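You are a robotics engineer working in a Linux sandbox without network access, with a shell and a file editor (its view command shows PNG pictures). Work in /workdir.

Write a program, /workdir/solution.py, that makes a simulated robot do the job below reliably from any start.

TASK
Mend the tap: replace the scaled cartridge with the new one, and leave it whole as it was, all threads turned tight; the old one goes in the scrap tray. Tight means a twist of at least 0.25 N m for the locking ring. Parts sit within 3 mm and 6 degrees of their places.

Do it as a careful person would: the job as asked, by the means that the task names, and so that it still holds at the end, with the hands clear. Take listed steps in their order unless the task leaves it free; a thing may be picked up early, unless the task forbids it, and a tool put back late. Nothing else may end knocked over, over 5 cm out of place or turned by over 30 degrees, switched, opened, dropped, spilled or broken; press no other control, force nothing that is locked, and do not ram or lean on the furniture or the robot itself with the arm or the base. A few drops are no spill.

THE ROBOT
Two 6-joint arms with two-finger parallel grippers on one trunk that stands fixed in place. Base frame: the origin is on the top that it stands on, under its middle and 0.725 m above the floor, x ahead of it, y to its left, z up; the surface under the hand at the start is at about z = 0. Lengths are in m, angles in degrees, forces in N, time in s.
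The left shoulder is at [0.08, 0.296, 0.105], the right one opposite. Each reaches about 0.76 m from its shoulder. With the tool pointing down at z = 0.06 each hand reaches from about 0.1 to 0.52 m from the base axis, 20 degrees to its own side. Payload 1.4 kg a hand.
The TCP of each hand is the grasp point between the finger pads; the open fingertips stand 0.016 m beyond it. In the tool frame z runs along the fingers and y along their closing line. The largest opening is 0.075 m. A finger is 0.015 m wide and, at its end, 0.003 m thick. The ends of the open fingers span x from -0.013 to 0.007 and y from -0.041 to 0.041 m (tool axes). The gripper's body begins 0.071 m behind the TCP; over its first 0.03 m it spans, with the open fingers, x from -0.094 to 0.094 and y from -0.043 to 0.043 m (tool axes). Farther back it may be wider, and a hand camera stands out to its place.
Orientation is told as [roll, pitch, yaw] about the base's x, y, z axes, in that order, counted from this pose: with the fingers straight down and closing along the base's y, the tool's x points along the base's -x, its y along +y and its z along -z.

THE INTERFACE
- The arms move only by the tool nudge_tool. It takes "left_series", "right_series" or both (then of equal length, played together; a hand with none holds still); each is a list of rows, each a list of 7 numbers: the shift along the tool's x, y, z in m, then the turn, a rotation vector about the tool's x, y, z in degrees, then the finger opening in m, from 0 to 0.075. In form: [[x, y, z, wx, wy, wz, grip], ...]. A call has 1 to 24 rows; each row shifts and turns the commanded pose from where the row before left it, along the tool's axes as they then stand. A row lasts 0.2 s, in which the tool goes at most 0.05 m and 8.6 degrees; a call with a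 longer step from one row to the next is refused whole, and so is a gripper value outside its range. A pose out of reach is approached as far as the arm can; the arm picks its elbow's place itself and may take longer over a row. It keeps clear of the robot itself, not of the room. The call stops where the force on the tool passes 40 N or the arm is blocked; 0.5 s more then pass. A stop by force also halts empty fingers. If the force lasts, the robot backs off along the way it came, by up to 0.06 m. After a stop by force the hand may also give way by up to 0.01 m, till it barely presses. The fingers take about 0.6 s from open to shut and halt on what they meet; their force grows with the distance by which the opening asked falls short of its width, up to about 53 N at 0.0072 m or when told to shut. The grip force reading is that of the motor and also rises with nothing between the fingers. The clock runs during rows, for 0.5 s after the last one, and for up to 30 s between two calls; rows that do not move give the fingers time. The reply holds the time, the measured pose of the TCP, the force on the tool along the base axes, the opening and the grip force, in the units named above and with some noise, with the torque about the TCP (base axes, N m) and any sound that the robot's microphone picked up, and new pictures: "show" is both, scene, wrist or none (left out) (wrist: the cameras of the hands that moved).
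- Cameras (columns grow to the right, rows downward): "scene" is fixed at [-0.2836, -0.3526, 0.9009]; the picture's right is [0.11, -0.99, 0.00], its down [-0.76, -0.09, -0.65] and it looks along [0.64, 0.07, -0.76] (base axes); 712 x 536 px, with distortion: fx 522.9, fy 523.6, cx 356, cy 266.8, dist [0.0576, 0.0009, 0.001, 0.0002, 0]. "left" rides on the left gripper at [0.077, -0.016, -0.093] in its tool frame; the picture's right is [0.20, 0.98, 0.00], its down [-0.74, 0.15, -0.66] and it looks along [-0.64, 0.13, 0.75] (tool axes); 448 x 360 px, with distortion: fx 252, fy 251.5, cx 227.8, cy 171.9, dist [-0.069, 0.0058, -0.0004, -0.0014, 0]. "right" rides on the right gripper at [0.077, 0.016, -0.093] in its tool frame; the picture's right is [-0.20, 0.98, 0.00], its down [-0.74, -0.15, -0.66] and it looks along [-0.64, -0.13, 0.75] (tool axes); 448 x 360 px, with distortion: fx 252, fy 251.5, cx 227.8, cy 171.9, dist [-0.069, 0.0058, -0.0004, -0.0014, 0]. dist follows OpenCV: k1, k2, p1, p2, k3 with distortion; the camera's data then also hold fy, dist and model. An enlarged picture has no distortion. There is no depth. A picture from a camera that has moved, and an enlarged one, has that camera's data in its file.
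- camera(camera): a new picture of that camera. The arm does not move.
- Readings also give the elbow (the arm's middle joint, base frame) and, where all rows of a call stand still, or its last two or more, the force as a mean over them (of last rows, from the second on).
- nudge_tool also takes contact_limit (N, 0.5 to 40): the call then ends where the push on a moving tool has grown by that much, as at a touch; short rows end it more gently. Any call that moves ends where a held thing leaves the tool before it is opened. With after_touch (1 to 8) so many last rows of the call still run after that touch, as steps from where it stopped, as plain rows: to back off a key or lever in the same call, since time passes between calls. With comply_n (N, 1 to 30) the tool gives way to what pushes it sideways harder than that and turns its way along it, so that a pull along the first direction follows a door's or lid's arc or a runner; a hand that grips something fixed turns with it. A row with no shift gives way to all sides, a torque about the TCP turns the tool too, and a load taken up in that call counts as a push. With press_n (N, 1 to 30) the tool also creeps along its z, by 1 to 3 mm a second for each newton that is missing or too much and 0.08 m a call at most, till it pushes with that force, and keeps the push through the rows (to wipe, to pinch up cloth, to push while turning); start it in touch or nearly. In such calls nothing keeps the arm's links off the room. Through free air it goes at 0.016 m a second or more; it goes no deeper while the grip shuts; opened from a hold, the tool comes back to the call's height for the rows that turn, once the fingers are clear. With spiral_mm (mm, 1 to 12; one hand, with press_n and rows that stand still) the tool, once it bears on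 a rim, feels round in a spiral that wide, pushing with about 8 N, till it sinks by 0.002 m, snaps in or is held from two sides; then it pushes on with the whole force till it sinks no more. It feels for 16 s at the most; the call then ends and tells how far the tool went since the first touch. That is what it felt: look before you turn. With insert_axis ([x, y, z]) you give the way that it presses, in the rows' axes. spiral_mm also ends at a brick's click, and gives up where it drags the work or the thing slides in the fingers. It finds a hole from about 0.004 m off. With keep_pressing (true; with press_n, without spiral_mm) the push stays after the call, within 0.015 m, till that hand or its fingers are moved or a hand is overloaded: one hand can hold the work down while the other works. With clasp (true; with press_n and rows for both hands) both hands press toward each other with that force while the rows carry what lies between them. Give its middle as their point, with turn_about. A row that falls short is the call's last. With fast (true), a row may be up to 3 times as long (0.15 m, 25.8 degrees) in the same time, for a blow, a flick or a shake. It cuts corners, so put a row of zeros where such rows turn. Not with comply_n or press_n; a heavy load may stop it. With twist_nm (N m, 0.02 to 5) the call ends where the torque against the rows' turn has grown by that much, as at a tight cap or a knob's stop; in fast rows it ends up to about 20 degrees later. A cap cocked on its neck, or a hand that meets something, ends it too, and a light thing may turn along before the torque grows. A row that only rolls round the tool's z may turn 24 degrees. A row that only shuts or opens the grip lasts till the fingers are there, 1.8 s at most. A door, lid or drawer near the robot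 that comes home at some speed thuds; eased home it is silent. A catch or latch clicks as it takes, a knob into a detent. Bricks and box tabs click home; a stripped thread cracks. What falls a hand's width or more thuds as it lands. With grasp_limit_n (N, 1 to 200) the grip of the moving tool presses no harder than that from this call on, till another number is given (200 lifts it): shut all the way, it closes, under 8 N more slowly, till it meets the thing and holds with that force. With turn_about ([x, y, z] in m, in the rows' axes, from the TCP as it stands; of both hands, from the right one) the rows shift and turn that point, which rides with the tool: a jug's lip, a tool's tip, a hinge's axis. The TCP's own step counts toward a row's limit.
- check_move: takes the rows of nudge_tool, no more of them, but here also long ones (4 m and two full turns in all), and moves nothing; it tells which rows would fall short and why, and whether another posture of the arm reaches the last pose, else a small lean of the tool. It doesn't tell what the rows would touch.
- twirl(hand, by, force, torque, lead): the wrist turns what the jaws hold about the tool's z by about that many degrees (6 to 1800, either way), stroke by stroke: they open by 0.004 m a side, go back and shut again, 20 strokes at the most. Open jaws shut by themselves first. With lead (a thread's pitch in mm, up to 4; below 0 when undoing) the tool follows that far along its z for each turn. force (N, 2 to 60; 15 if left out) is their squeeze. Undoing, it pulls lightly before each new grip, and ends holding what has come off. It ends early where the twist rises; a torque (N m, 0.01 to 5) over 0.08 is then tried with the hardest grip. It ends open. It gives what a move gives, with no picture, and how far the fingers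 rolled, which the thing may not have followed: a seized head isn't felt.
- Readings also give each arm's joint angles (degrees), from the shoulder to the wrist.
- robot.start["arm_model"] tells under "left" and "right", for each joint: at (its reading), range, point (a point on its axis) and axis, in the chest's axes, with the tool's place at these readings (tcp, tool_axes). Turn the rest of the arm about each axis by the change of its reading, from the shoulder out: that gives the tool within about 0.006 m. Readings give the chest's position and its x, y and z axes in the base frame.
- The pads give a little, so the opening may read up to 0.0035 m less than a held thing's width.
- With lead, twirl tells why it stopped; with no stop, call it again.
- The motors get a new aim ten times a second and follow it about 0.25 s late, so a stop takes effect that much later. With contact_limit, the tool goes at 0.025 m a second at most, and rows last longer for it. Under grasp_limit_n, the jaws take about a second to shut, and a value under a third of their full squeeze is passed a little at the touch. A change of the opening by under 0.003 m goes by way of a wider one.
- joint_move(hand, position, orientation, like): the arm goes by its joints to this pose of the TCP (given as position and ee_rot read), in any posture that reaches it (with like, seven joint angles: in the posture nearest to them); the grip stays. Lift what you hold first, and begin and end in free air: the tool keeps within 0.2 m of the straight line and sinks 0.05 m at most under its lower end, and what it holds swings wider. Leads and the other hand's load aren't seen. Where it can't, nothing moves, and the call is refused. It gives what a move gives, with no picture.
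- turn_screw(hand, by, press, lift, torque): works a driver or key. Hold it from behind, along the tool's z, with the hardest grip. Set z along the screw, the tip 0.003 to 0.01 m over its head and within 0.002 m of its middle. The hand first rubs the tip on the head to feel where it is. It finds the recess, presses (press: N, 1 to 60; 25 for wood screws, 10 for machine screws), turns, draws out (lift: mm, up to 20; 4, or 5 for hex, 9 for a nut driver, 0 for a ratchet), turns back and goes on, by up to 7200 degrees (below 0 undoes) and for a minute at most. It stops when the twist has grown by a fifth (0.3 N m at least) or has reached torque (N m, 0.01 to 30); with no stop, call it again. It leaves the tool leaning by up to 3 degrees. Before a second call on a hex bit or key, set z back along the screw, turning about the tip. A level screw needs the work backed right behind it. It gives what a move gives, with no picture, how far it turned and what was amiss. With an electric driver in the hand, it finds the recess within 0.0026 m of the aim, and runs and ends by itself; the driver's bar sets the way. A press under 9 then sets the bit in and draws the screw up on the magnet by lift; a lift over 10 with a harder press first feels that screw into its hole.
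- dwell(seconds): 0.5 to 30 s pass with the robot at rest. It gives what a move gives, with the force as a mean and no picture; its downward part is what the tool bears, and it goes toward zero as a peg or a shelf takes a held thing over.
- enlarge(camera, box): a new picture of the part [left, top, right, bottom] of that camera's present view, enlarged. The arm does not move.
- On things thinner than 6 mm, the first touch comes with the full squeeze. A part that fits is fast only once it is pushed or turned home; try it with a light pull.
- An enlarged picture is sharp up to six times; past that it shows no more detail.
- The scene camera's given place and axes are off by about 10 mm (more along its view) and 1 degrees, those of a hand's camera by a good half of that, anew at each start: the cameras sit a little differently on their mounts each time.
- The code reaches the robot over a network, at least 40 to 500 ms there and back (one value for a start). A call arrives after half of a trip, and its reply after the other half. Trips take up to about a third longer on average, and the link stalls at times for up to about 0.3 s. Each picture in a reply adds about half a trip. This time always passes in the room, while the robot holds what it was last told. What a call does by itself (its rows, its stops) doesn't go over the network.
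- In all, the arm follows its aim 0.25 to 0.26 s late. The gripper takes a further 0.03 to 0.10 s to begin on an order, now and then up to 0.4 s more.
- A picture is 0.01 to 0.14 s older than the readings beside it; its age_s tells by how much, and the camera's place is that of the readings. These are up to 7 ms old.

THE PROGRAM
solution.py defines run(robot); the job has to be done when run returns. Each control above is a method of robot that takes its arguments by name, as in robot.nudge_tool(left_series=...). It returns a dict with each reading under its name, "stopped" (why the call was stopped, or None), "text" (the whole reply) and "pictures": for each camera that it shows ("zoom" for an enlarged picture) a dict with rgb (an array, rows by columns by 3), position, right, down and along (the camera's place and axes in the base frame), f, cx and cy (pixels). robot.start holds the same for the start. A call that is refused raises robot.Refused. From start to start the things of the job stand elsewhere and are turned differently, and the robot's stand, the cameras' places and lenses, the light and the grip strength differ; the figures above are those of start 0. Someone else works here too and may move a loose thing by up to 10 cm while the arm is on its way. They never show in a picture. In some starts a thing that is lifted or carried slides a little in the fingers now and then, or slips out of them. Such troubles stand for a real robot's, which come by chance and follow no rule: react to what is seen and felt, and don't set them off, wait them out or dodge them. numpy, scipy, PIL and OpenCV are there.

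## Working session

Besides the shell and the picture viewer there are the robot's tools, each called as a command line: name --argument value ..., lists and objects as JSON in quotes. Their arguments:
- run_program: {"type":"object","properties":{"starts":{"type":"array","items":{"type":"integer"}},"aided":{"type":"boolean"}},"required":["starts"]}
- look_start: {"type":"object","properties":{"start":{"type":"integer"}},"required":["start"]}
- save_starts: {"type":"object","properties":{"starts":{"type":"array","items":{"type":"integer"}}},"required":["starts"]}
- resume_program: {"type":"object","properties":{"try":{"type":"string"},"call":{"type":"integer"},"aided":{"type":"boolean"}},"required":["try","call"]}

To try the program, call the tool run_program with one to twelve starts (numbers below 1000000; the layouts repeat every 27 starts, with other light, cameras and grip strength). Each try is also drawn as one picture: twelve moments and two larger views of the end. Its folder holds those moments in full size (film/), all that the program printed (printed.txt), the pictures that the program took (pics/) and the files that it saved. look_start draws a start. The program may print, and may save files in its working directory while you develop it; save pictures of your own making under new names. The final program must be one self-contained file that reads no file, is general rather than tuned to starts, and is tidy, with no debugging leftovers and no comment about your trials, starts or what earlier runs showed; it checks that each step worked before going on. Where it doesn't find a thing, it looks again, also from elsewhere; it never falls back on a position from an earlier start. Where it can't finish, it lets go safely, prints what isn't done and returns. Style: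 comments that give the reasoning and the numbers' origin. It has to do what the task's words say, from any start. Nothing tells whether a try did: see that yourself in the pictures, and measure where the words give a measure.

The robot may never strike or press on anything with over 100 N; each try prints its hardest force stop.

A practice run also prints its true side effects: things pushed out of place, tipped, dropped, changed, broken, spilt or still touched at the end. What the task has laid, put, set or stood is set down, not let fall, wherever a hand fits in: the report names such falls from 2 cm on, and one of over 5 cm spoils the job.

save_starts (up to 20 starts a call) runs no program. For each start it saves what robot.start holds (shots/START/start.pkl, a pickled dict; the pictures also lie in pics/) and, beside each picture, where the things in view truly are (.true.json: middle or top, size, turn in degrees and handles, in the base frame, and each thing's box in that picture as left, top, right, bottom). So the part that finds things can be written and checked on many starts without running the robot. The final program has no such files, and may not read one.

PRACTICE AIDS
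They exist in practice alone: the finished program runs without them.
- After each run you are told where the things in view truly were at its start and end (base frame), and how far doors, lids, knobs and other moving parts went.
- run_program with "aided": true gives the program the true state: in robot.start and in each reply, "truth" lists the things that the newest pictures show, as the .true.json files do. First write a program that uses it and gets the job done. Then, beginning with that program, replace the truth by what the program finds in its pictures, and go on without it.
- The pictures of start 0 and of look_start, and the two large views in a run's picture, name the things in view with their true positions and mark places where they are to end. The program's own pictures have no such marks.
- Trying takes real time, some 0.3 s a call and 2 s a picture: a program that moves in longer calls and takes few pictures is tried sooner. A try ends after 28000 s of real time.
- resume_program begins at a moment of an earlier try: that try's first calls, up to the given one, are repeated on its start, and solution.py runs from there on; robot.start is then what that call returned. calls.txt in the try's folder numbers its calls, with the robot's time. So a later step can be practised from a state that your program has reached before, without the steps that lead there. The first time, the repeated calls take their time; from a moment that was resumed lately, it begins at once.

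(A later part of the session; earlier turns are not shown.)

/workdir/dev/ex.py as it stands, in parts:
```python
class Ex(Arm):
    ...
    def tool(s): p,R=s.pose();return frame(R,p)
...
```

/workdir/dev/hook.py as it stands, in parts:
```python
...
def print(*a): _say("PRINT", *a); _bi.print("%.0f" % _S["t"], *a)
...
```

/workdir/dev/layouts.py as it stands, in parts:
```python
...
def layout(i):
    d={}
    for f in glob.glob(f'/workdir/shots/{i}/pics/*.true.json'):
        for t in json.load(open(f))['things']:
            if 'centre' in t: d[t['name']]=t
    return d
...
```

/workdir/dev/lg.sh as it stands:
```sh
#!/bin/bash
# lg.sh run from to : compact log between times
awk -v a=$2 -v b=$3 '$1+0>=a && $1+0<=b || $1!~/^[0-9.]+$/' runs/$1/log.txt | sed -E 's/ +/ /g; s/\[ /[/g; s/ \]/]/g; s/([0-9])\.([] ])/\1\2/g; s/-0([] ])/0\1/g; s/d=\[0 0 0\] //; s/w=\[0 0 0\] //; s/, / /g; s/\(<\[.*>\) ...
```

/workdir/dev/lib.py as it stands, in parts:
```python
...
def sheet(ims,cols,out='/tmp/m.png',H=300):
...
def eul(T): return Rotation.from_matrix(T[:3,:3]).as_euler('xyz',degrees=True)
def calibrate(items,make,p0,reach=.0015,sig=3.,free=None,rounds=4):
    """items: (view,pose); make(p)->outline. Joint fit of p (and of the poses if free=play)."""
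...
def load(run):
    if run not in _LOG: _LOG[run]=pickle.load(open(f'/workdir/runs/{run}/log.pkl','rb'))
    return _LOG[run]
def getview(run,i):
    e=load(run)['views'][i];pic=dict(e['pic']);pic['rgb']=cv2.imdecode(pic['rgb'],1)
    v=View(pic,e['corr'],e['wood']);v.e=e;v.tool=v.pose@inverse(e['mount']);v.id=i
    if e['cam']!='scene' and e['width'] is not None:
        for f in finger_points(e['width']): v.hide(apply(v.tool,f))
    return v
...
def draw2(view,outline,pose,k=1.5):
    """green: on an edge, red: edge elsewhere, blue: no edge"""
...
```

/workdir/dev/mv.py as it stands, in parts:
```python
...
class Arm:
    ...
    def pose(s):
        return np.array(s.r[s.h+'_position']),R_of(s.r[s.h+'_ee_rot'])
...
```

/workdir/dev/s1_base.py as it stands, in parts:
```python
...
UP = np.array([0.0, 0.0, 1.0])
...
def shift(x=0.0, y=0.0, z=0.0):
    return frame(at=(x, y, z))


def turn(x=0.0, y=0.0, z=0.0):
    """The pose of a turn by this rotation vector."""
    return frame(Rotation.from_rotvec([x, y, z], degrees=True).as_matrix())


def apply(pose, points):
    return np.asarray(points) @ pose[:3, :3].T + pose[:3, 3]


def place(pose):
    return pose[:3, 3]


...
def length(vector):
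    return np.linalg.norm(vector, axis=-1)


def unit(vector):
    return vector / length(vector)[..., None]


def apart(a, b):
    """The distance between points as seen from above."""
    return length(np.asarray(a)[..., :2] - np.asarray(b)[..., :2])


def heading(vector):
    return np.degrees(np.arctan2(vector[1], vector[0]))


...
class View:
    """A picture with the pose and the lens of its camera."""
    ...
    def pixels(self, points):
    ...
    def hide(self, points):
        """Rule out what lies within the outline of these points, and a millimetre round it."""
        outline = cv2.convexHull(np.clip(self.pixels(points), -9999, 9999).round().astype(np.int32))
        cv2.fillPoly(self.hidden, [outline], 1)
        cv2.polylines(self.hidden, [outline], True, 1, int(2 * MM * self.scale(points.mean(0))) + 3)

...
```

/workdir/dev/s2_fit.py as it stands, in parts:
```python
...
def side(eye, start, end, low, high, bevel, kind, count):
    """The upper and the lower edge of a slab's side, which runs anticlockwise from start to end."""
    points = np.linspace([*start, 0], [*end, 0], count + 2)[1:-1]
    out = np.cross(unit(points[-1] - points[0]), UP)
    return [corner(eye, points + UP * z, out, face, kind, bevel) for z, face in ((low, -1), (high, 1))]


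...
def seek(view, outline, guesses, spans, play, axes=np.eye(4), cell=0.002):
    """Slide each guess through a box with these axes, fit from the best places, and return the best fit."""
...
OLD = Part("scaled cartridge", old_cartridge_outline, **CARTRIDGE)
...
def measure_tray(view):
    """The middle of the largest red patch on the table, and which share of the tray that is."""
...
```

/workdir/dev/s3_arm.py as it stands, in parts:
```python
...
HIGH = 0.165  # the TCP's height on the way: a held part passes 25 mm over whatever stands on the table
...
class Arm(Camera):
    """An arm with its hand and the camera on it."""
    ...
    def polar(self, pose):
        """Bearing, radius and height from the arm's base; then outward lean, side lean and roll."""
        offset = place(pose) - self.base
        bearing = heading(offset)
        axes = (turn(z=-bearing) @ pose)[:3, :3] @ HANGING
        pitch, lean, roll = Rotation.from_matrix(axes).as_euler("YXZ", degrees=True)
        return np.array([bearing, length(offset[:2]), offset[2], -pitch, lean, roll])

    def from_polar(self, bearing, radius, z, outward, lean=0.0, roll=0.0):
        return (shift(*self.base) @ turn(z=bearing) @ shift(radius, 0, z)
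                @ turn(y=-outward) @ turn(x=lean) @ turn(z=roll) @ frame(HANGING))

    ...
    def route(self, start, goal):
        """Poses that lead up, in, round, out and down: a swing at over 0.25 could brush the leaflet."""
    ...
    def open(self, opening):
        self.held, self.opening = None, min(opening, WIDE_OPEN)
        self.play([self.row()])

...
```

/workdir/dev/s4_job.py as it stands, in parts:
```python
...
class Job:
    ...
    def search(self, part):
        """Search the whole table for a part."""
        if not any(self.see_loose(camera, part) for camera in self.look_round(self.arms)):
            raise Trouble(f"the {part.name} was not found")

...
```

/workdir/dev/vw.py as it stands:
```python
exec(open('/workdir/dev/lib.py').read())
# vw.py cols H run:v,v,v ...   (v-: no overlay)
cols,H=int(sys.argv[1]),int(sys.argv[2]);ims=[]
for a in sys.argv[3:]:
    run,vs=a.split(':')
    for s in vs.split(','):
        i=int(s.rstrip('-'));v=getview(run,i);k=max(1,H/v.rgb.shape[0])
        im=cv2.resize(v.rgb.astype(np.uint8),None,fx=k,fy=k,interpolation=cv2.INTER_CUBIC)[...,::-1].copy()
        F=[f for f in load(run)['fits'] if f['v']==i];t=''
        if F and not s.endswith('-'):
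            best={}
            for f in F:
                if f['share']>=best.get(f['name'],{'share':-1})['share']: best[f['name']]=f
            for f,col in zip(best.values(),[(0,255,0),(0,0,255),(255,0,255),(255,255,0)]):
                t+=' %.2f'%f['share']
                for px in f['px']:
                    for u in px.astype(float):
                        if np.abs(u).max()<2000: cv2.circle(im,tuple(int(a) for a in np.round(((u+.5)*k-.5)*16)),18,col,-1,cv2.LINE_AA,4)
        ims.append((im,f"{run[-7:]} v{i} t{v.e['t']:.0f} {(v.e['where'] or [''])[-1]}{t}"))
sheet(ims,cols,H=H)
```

```bash
cd /workdir; dev/lg.sh 015_start13 0 8 200 | grep "#"; dev/lg.sh 015_start17 268 292 200 | grep -v -E "TRACK|CALIB|LOOKOUT" | cut -c1-170; python3 dev/vw.py 3 400 015_start17:72-,73-,74-,77- 015_start13:1-,2-; python3 - <<'E'
import pickle,cv2
s=pickle.load(open('/workdir/shots/13/start.pkl','rb'))
print(s['left_position'],s['left_ee_rot'])
im=cv2.imread('/tmp/m.png'); a=s['pictures']['scene']['rgb'][...,::-1]; b=s['pictures']['left']['rgb'][...,::-1]
im[400:,500:1000]=cv2.resize(a,(500,400)); im[400:,1000:]=cv2.resize(b,(500,400)); cv2.imwrite('/tmp/m.png',im)
E
```

```text
 6.5 #3 l 6r d=[149 2.4 -79.3] w=[-0.1 -16.1 0.3] g=75 -> p=[243.9 301.1 165.3] e=[0.3 -14.2 0.0] F=[1.7 0.8 1.7] Tz=0.0 o=74.9
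 268.9 #214 r 1r g=65 -> p=[353.9 -171.4 49.3] e=[1.9 1.2 30.0] F=[0.0 1.0 1.6] Tz=-0.01 o=65.0
 270.5 #215 r 5r d=[1.3 2 -60] g=65 -> p=[353.4 -172.2 102.7] e=[2.0 1.9 30.0] F=[-0.6 -0.1 0.2] Tz=-0.04 o=65.0
 271.3 #216 r 1r d=[-0.6 0.7 -6.6] w=[0.1 -0.7 0] g=65 -> p=[354.5 -171.1 109.7] e=[2.1 1.3 30.0] F=[1.2 -0.2 -0.3] Tz=0.03 o=65.0
 271.3 REFIT locking ring
 271.3 FETCH right locking ring .
 271.3 LOCATE right locking ring
 271.3 HOVER right [352.3 -169.4 0]
 272.7 #218 r 4r d=[58.5 8.4 -65.8] w=[3.1 -11.2 5.7] g=65 -> p=[297.6 -192.8 168.9] e=[0.0 -10.5 24.7] F=[2.9 1.2 2.6] Tz=0.01 o=65.0
 272.7 SEE_LOOSE right locking ring
 272.7 seek v69 ring 0.10/14 [1.8 1.8 -0.1][-0.2 -0.1 0] -> <[353.8 -167.1 0.9][1.8 1.1 0]>
 272.7 seek v69 ring 0.32/47 [-1.2 23.9 21.4][65.8 -1.1 -0.7] -> <[360.8 -145.6 27.1][-164.9 89 129.3]>
 272.7 seek v70 ring 0.85/115 [21.3 6.2 -3.2][-0.8 0.5 0] -> <[380.8 -108.3 -2.6][1 1.9 0]>
 272.7 HOVER right [381.3 -108.5 0]
 275.3 #223 r 2r d=[-51 33.4 12.9] w=[-1.1 0.4 -6] g=65 -> p=[327.8 -142.9 164.5] e=[0.1 -10.3 30.1] F=[-3.5 -2.7 -2.8] Tz=0.01 o=65.0
 275.3 SEE_LOOSE right locking ring
 275.3 seek v72 ring 0.91/132 [-0.5 -0.4 -3.8][-0.9 0.8 0] -> <[380.3 -108.4 -2.8][0.9 2.2 0.1]>
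 275.3 CHOOSE right locking ring <[380.3 -108.4 -2.8][0.9 2.2 0.1]> 
 275.3 = <[0 0 22][180 0 -150]>
 275.3 PICK_UP right locking ring <[0 0 22][180 0 -150]>
 276.8 #227 r 1r g=65 -> p=[329.4 -141.5 164.7] e=[0.1 -10.2 30.2] F=[-1.4 -1.7 0.0] Tz=-0.02 o=65.0
 278.4 #228 r 5r d=[-47.8 0.9 126.4] w=[-1.7 11.7 0.3] g=65 -> p=[382 -107 57.5] e=[1.3 0.8 30.0] F=[-3.1 -1.6 0.6] Tz=-0.04 o=64.9
 278.4 seek v73 ring 0.89/125 [2.1 -4.3 2.4][0.3 0.4 0] -> <[382.5 -112.7 -0.5][1.1 2.6 0]>
 279.6 #230 r 1r d=[2.1 -6 6.9] w=[-0.9 0.9 0] g=65 -> p=[380.8 -110.7 52.4] e=[2.2 1.3 30.6] F=[-1.1 1.8 4.8] Tz=0.03 o=64.9
 279.6 seek v74 ring 0.90/127 [0.3 0 -0.1][0.1 0 0] -> <[382.8 -112.7 -0.6][1.2 2.6 0]>
 280.7 #232 r 1r d=[-0.9 -4.7 17] w=[-0.2 0.4 0.6] g=65 -> p=[383.7 -116.1 33.5] e=[2.4 2.5 29.6] F=[-1.0 0.1 2.7] Tz=0.02 o=64.6
 281.4 #233 r 1r d=[-1.5 2.5 -1.8] w=[0 -0.8 -0.5] g=65 -> p=[382.8 -114.4 33] e=[2.5 2.3 29.8] F=[-4.2 -2.1 2.1] Tz=0.01 o=64.6
 281.4 seek v75 ring 0.89/125 [-0.6 0.8 0.4][-0.1 -0.2 0] -> <[382.3 -111.9 -0.2][1.1 2.5 0]>
 282.6 #235 r 1r d=[-1.4 1.4 11.1] w=[0.3 -0.7 -0.3] g=65 -> p=[383.9 -113.2 24.9] e=[2.2 1.0 29.9] F=[-0.5 1.5 4.4] Tz=-0.01 o=64.6
 283.4 #236 r 1r d=[0.1 0.9 3.2] w=[0 0.6 -0.1] g=65 -> p=[383.4 -112.6 23.8] e=[2.1 1.1 30.0] F=[-2.0 -0.6 3.4] Tz=-0.06 o=64.6
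 283.4 seek v76 ring 0.85/118 [0.6 0.4 -0.2][0 -0.2 0] -> <[382.9 -111.6 -0.4][1.1 2.3 0]>
 284.5 #238 r 1r d=[0.1 0.1 2.3] w=[0 0.3 0.1] g=65 -> p=[382.4 -112.3 19.7] e=[2.3 1.9 30.2] F=[-4.1 -2.0 2.4] Tz=-0.04 o=64.6
 285.3 #239 r 1r d=[-1.3 -0.4 -2] w=[0.2 -0.5 0.2] g=65 -> p=[383 -113 19.9] e=[2.3 2.0 29.9] F=[-5.5 -1.6 2.2] Tz=-0.05 o=64.6
 285.3 seek v77 ring 0.86/115 [0.3 -1.4 0.4][0 0.1 0] -> <[383.2 -113 0][1.1 2.4 0]>
 287.2 #241 r 1r g=0 gl50 -> p=[384.4 -112 18.9] e=[2.2 1.4 29.9] F=[1.1 0.1 3.9] Tz=0.02 o=48.6
 288.6 #242 r 4r d=[0.6 1 -25] g=0 -> p=[384 -111.9 32.7] e=[2.2 2.2 30.0] F=[-1.1 -1.5 -2.0] Tz=-0.04 o=48.6
 289.3 #243 r 1r d=[0.1 0.1 -11.2] w=[0 -0.8 0.1] g=0 -> p=[384.4 -112.1 41.5] e=[2.2 1.8 30.0] F=[-0.6 0.3 -2.3] Tz=0.02 o=48.6
 289.3 fit v78 ring 0.93/99 [-1.1 -0.7 1.2][-0.2 0.3 0] -> <[383.1 -112.2 22.8][1 2.6 0]>
 289.3 seek v78 ring 0.97/104 [-1.3 -0.8 1.4][-0.3 0.4 0] -> <[382.9 -112.3 23][0.9 2.7 0]>
 289.3 PUT_ON locking ring
 289.3 CHOOSE right locking ring <[272.2 -48.6 57.7][-1.9 1.3 -89.3]> (<[1.3 -0.1 18.4][179.9 -0.1 -150]>,<[1.3 -0.1 18.4][179.9 0 -135]>,<[1.3 -0.1 18.4][179.8 0 -120]>,
 289.3 = <[1.3 -0.1 18.4][180 0.1 -45]>
[0.393, 0.298, 0.1161] [-0.2, 2.1, 0.3]
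```

View /tmp/m.png

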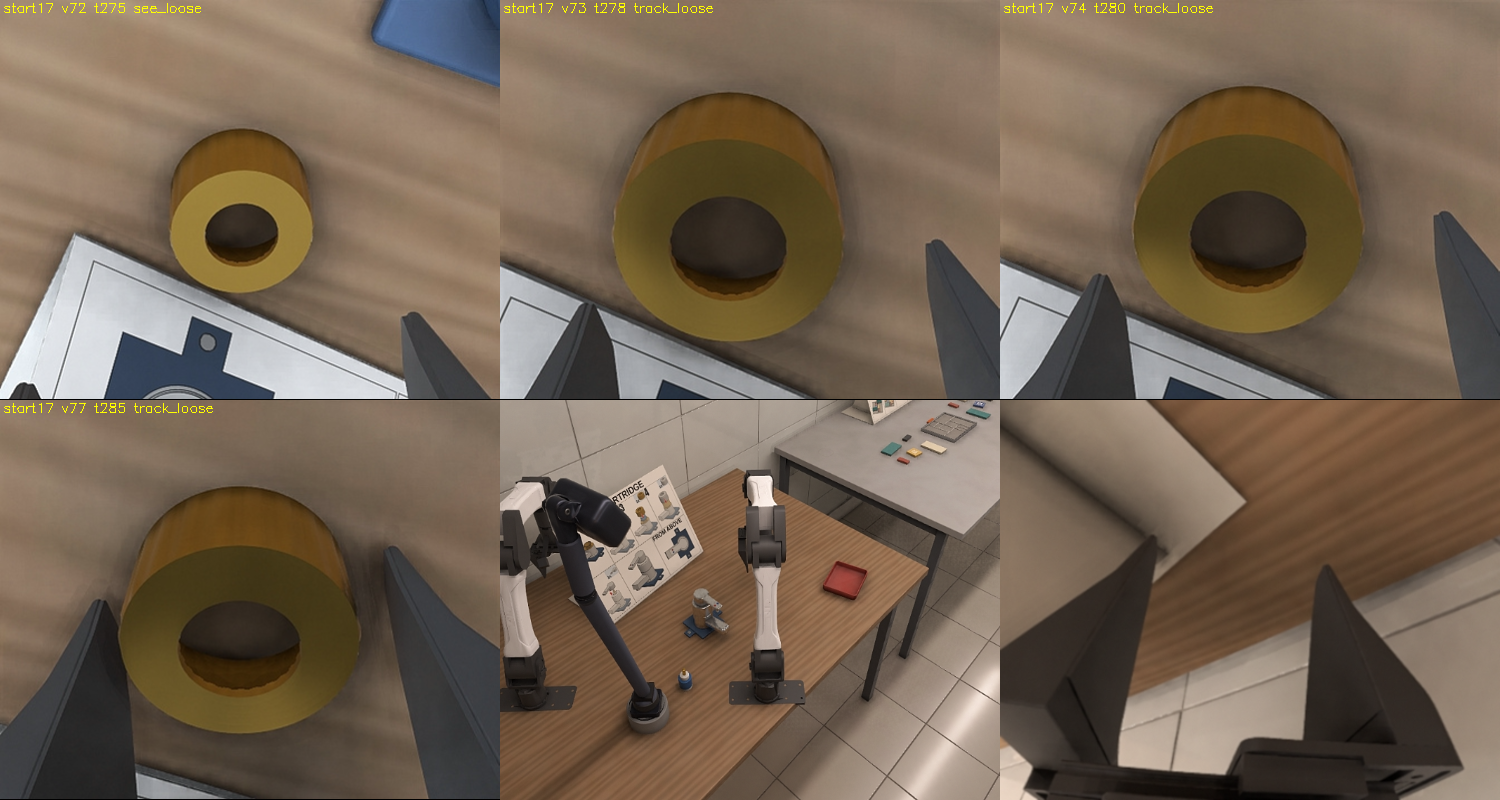

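```bash
cd /workdir; python3 - <<'E'
exec(open('/workdir/dev/lib.py').read())
ims=[]
for n in (13,14,0,16,21,25):
    s=pickle.load(open(f'/workdir/shots/{n}/start.pkl','rb')); l=layout(n)['leaflet']
    v=View(s['pictures']['scene']); im=v.rgb.astype(np.uint8)[...,::-1].copy()
    T=shift(*l['centre'][:2])@turn(z=l['yaw']); a,b,c=l['size']
    for x in (-a/2,a/2):
        for P,col in (([[x,-b/2,0],[x,b/2,0]],(0,255,0)),([[x,-b/2,c],[x,b/2,c]],(0,0,255)),([[x,-b/2,0],[x,0,c]],(255,0,0))):
            p=v.pixels(apply(T,P)).round().astype(int); cv2.line(im,tuple(p[0]),tuple(p[1]),col,1)
    hand=apply(inverse(T),s['left_position'])
    print(n,l['centre'],l['yaw'],l['size'],'left',s['left_position'],'in leaflet frame',hand*1000,'right',apply(inverse(T),s['right_position'])*1000)
    ims.append((im[:400,:500],str(n)))
sheet(ims,3,H=400)
E
```

```text
13 [0.513, 0.096, 0.133] -38.0 [0.42, 0.193, 0.265] left [0.393, 0.298, 0.1161] in leaflet frame [-218.9   85.3  116.1] right [ 150.5 -380.9  122.1]
14 [0.477, 0.116, 0.133] -48.0 [0.42, 0.193, 0.265] left [0.2888, 0.3752, 0.1319] in leaflet frame [-318.6   33.6  131.9] right [ 252.1 -336.   126.2]
0 [0.557, 0.132, 0.133] -34.0 [0.42, 0.193, 0.265] left [0.2948, 0.2441, 0.1472] in leaflet frame [-280.1  -53.7  147.2] right [ 107.6 -444.2  122. ]
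16 [0.372, 0.071, 0.133] -42.0 [0.42, 0.193, 0.265] left [0.3053, 0.2969, 0.1317] in leaflet frame [-200.7  123.2  131.7] right [ 263.9 -256.8  126.8]
21 [0.505, 0.116, 0.133] -39.0 [0.42, 0.193, 0.265] left [0.2913, 0.3743, 0.1281] in leaflet frame [-328.6   66.3  128.1] right [ 175.8 -388.9  122. ]
25 [0.459, 0.105, 0.133] -40.0 [0.42, 0.193, 0.265] left [0.2914, 0.3758, 0.1303] in leaflet frame [-302.5   99.7  130.3] right [ 210.7 -347.7  125. ]
```

View /tmp/m.png

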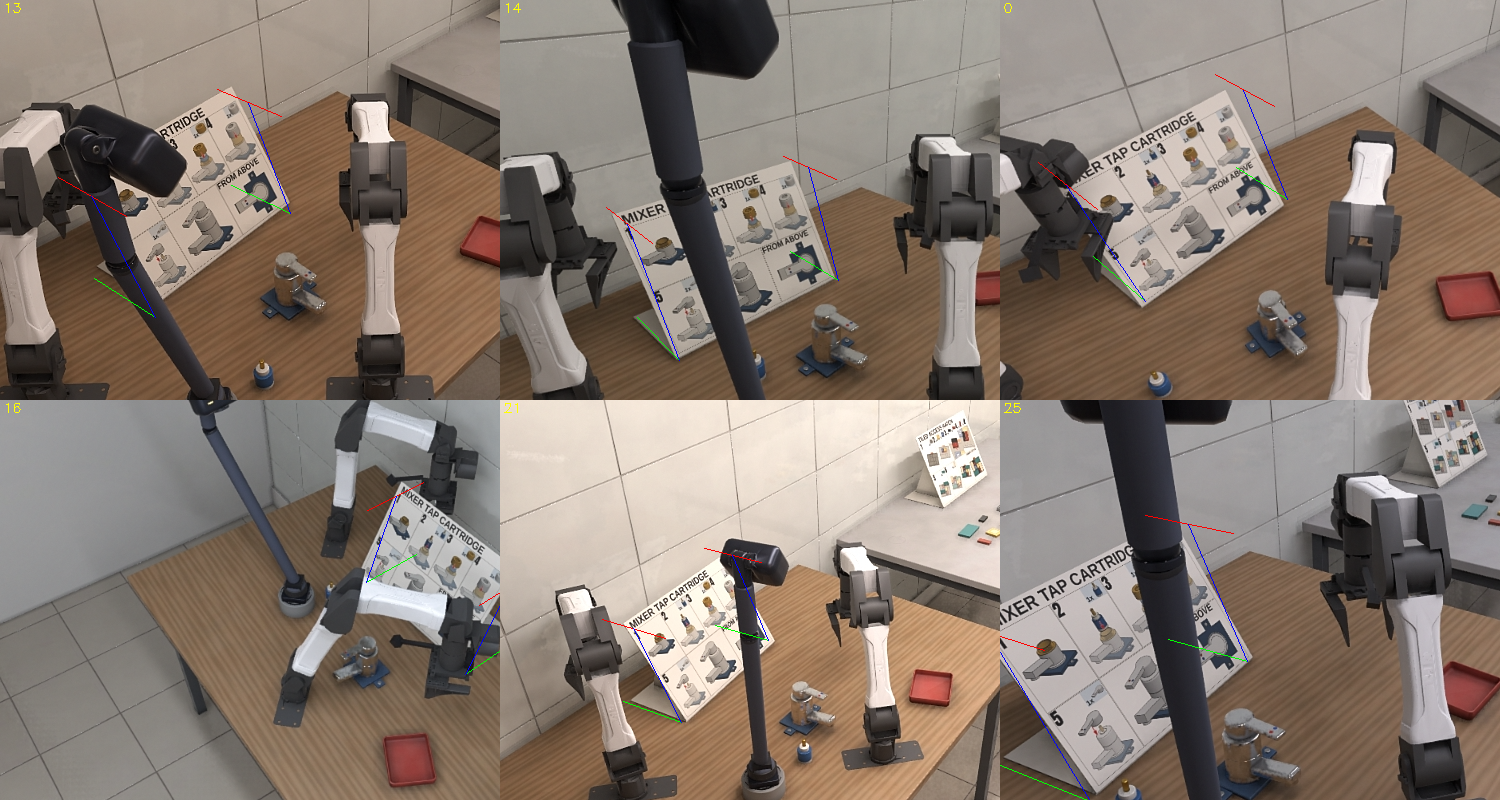

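```bash
cd /workdir; cat > dev/u7.py <<'E'
exec(open('/workdir/dev/lib.py').read())
exec(open('/workdir/dev/s3_arm.py').read())
class R:
    def __init__(s,n): s.start=pickle.load(open(f'/workdir/shots/{n}/start.pkl','rb'))
def board(n):
    l=layout(n)['leaflet'];T=shift(*l['centre'][:2])@turn(z=l['yaw'])
    return apply(T,[[x,-.0965+.1365*t,.265*t] for x in np.linspace(-.21,.21,43) for t in np.linspace(0,1,30)])
def boxd(P,lo,hi): return length(np.maximum(np.maximum(np.array(lo)-P,P-np.array(hi)),0)).min()
def clear(pose,B):
    P=apply(inverse(pose),B)
    return min(boxd(P,(-.094,-.043,-.101),(.094,.043,-.071)),boxd(P,(-.03,-.06,-.071),(.01,.06,0.016)),boxd(P,(-.05,-.05,-.24),(.08,.05,-.1)),boxd(P,(.05,-.04,-.13),(.11,.04,-.07)))
if __name__=='__main__':
  for n in range(27):
    r=R(n);B=board(n);out=[]
    for name in('left','right'):
        a=Arm(r,name);p=a.polar(a.pose);o=f"{name[0]} b{p[0]:.0f} r{p[1]*1000:.0f} c{clear(a.pose,B)*1000:.0f}:"
        if clear(a.pose,B)>.12: continue
        for sw in(0,12):
            b=p[0]-sw*a.inward
            path=[a.from_polar(*q) for q in np.linspace(p,[b,*p[1:]],4)]
            path+=a.route(path[-1],a.from_polar(b if sw else 0,.18,HIGH,14))
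            o+=f" {min(clear(q,B) for q in path[1:])*1000:.0f}"
        out.append(o)
    L=layout(n);print(n,'tap',L['cover dome']['centre'][:2],out)
E
python3 dev/u7.py
```

```text
0 tap [0.301, -0.124] ['l b-13 r241 c1: 1 0']
1 tap [0.265, -0.159] ['l b-0 r337 c66: 66 93']
2 tap [0.275, -0.15] []Traceback (most recent call last):
  File "/workdir/dev/u7.py", line 14, in <module>
    r=R(n);B=board(n);out=[]
             ~~~~~^^^
  File "/workdir/dev/u7.py", line 6, in board
    l=layout(n)['leaflet'];T=shift(*l['centre'][:2])@turn(z=l['yaw'])
      ~~~~~~~~~^^^^^^^^^^^
KeyError: 'leaflet'
```

```bash
cd /workdir; sed -i 's/    r=R(n);B=board(n);out=\[\]/    if "leaflet" not in layout(n): print(n,"no leaflet in view"); continue\n    r=R(n);B=board(n);out=[]/; s/L\[.cover dome.\]\[.centre.\]\[:2\]/L.get("cover dome",{}).get("centre"),L["leaflet"]["centre"][:2],L["leaflet"]["yaw"]/' dev/u7.py; python3 dev/u7.py
```

```text
0 tap [0.301, -0.124, 0.07] [0.557, 0.132] -34.0 ['l b-13 r241 c1: 1 0']
1 tap [0.265, -0.159, 0.07] [0.584, 0.014] -41.0 ['l b-0 r337 c66: 66 93']
2 tap [0.275, -0.15, 0.07] [0.654, -0.263] -80.0 []
3 no leaflet in view
4 tap [0.371, -0.194, 0.07] [0.614, 0.06] -49.0 ['l b-1 r337 c22: 22 50']
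5 tap [0.301, -0.124, 0.07] [0.552, 0.031] -49.0 ['l b-1 r337 c32: 32 58']
6 tap [0.275, -0.05, 0.07] [0.637, -0.059] -79.0 []
7 tap [0.371, -0.194, 0.07] [0.699, -0.034] -52.0 []
8 tap [0.301, -0.124, 0.07] [0.567, 0.166] -51.0 ['l b-1 r245 c36: 36 34']
9 tap [0.336, -0.23, 0.07] [0.626, -0.086] -59.0 []
10 tap [0.275, 0.15, 0.07] [0.614, 0.039] -100.0 ['r b1 r333 c120: 120 142']
11 no leaflet in view
12 no leaflet in view
13 tap [0.301, -0.124, 0.07] [0.513, 0.096] -38.0 ['l b-0 r333 c0: 0 13']
14 tap [0.265, -0.088, 0.07] [0.477, 0.116] -48.0 ['l b18 r241 c36: 28 53']
15 tap [0.301, -0.194, 0.07] [0.571, -0.065] -36.0 []
16 tap [0.23, -0.194, 0.07] [0.372, 0.071] -42.0 ['l b-1 r245 c6: 6 19']
17 tap [0.275, -0.05, 0.07] [0.552, 0.015] -103.0 ['l b-1 r338 c97: 97 108', 'r b1 r337 c66: 66 89']
18 tap [0.275, -0.05, 0.07] [0.59, 0.041] -91.0 ['l b-1 r337 c91: 91 95', 'r b1 r337 c120: 120 139']
19 tap [0.301, -0.124, 0.07] [0.621, 0.017] -35.0 ['l b-1 r336 c81: 81 106']
20 tap [0.225, -0.2, 0.07] [0.539, -0.13] -92.0 ['r b1 r337 c36: 36 35']
21 tap [0.23, -0.124, 0.07] [0.505, 0.116] -39.0 ['l b18 r243 c52: 44 71']
22 tap [0.371, -0.194, 0.07] [0.525, 0.092] -63.0 ['l b-1 r244 c36: 36 34']
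23 tap [0.265, -0.159, 0.07] [0.522, 0.06] -65.0 ['l b-1 r246 c31: 31 41']
24 tap [0.275, -0.05, 0.07] [0.621, -0.159] -72.0 []
25 tap [0.23, -0.053, 0.07] [0.459, 0.105] -40.0 ['l b18 r244 c55: 4 73']
26 tap [0.371, -0.194, 0.07] [0.592, 0.052] -58.0 ['l b-14 r337 c3: 3 0']
```

```bash
cd /workdir; python3 - <<'E'
exec(open('/workdir/dev/lib.py').read())
import os,re
for run in sorted(os.listdir('/workdir/runs')):
    if run[:3] not in ('015','014','013'): continue
    L=load(run);tray=old=None;first=None
    for i,e in enumerate(L['views']):
        T=e.get('truth') or {}
        if 'centre' in T.get('scrap tray',{}): tray=T['scrap tray']
        c=T.get('scaled cartridge',{}).get('centre')
        if c and tray and abs(c[2]-.037)<.004 and apart(c,tray['centre'])<.1 and first is None: first=c
    if first is None: continue
    base=np.array([.06,.3*np.sign(tray['centre'][1]),0]);u=unit((np.array(tray['centre'])-base)*[1,1,0]);d=(np.array(first)-tray['centre'])*1000
    print(run,'r %.0f'%(apart(tray['centre'],base)*1000),'radial %.0f tang %.0f'%(d@u,d@np.cross(UP,u)),'tray frame',apply(turn(z=-tray['yaw']),d)[:2])
E
```

```text
013_start10 r 169 radial -17 tang -31 tray frame [ 22.2 -27.5]
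014_start0 r 435 radial 16 tang -4 tray frame [14.5  8.7]
014_start1 r 492 radial -4 tang 1 tray frame [-3.9  1.6]
014_start10 r 169 radial -16 tang -31 tray frame [ 22.6 -26.6]
014_start14 r 459 radial 2 tang -0 tray frame [1.2 1.9]
014_start19 r 445 radial -2 tang -3 tray frame [-1.6 -2.8]
014_start2 r 255 radial 12 tang -1 tray frame [8.5 8.5]
014_start4 r 513 radial 3 tang -5 tray frame [ 5.8 -1.8]
014_start5 r 421 radial 12 tang 2 tray frame [11.8  4.2]
014_start7 r 511 radial 6 tang 19 tray frame [ 2.  19.7]
015_start12 r 501 radial -9 tang 7 tray frame [ 3.9 10.7]
015_start13 r 483 radial 8 tang 7 tray frame [9.1 6.2]
015_start15 r 535 radial -7 tang 4 tray frame [-8.4  1.5]
015_start17 r 206 radial 0 tang 1 tray frame [-0.5  0.9]
015_start18 r 249 radial 7 tang 2 tray frame [0.1 7.2]
015_start20 r 217 radial 11 tang -8 tray frame [11.7 -6.6]
015_start22 r 611 radial -33 tang -3 tray frame [-30.2 -12.5]
015_start23 r 328 radial 2 tang -5 tray frame [ 4.  -3.7]
015_start24 r 197 radial 18 tang -4 tray frame [18.7  2.3]
015_start6 r 198 radial 1 tang 4 tray frame [-3.3  2.7]
015_start8 r 479 radial -17 tang -3 tray frame [ -4.3 -16.5]
```

```bash
cd /workdir; cat > dev/u8.py <<'E'
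exec(open('/workdir/dev/lib.py').read())
import os,re
def tray_outline(eye,p=(65,55,22,3)):
    a,b,h,bev=p;edges=[]
    for s in (1,-1):
        for start,end in (((a-bev,-b+10),(a-bev,b-10)),((a-10,b-bev),(-a+10,b-bev))):
            edges+=side(eye,s*np.array(start),s*np.array(end),bev,h-bev,bev,'red',20)
    return edges
items=[];ims=[]
for run in sorted(os.listdir('/workdir/runs')):
    if run[:3] not in ('015',): continue
    L=load(run);V=L['views']
    hs=[i for i,e in enumerate(V) if e['where'][-2:]==['scrap','hover']]
    if not hs: continue
    i=hs[0];v=getview(run,i);e=v.e
    for b in OLD.blocks: v.hide(apply(v.tool@e['hold'],b))
    j=next(k for k in range(i,len(V)) if V[k]['where'][-2:]==['locate','hover'])
    T=V[j]['truth'];d=np.array(T['scrap tray']['centre'])-T['scaled cartridge']['centre']
    txt=[l for l in open(f'/workdir/runs/{run}/log.txt') if 'HOVER' in l and abs(float(l.split()[0])-V[j]['t'])<8 and float(l.split()[0])<V[j]['t']][-1]
    put=np.array(re.search(r'\[(.*?)\]',txt)[1].split(),float)/1000;ideal=(put+d)*[1,1,0]
    m0,sh=measure_tray(v);base=np.array([.06,.3 if e['cam']=='left' else -.3,0]);tcp=place(v.tool)
    sag=np.degrees(np.cross(UP,e['tap'][:3,2]));lev=turn(*apply(turn(z=heading(m0-base)-heading(place(e['tap'])-base)),sag))
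    keep=v.pose.copy();v.pose=shift(*tcp)@inverse(lev)@shift(*-tcp)@keep;m1,sh1=measure_tray(v);v.pose=keep
    P,s,c=seek(v,tray_outline,[shift(*m0)@turn(z=y) for y in range(0,180,6)],(.02,.02,0),[.02]*3+[4,4,5],cell=.004)
    m2=tcp+P[:3,:3].T@(place(P)-tcp) if 0 else tcp+apply(turn(*np.degrees(np.cross(P[:3,2],UP))),place(P)-tcp)
    print(run,'%.2f %.2f'%(sh,sh1),(m0-ideal)[:2]*1000,(m1-ideal)[:2]*1000,(m2-ideal)*1000,'%.2f/%d'%(s,c),eul(P),eul(lev)[:2]);items.append((v,P));ims.append(draw2(v,tray_outline,P,1))
sheet(ims,4,H=300)
calibrate(items,lambda p:(lambda eye:tray_outline(eye,(65,*p))),[55,22,3],reach=.003,free=[.01]*3+[3]*3,rounds=3)
E
python3 dev/u8.py
```

```text
015_start12 0.93 1.00 [-4.8  6. ] [5.7 5. ] [14.  11.4 -2.4] 0.76/47 [ 1.5  1.4 69.8] [0.5 2.5]
015_start13 0.96 0.94 [11.8 -0.4] [ 2.2 -4.9] [ 0.8  8.9 -7.3] 0.85/35 [ -0.4   0.8 152.4] [ 1.7 -2.8]
015_start15 0.85 0.83 [ 9.6 -3.1] [ 5.5 -3.2] [ 2.  -6.3  5.7] 0.86/43 [ -1.2   0.8 121.7] [ 0.5 -1.2]
015_start17 0.94 0.94 [1.5 0.1] [-4.  -3.4] [ 18.2   3.5 -18.9] 0.87/52 [ -0.2  -0.9 151.9] [ 1.2 -2. ]
015_start18 0.96 0.92 [ 5.8 -4.9] [0.8 0.1] [12.7 -1.4 -6.4] 0.84/49 [-1.7  0.6 61.5] [-1.1 -1.8]
015_start20 0.92 0.89 [ -5.9 -12.8] [ -5.9 -10.3] [ -3.9 -20.4   5.1] 0.84/46 [-0.7 -0.5 90.2] [-1.  -0.8]
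015_start22 0.81 0.90 [-16.1   3.9] [0.1 5.1] [-12.8   6.    8. ] 0.84/48 [  2.5  -0.9 133.4] [-1.3  4.4]
015_start23 0.97 0.99 [ 1.  -5.8] [ 2.  -7.8] [ 3.7  4.3 -9.5] 0.63/45 [-0.3  1.7 25.2] [0.6 0.7]
015_start24 1.14 1.03 [  9.2 -18.7] [-1.4 -2. ] [ -1.7   6.1 -16.7] 0.91/60 [-4.9 -0.5 21.3] [-4.8 -3.3]
015_start6 0.97 0.97 [3.7 2.2] [-0.8 -2.6] [ 19.5  11.6 -17.3] 0.82/46 [ 0.6  1.3 -4.9] [ 1.6 -1.7]
015_start8 0.75 0.82 [-15.3   9.6] [2.1 3.6] [-11.7   3.9  -1.7] 0.85/44 [ 0.  -0.1 82.6] [0.8 4.2]
[55.09, 22.03, 3.03] med 0.110
[55.16, 22.04, 3.05] med 0.115
[55.19, 22.05, 3.07] med 0.110
sd [0.69, 2.62, 0.68]
```

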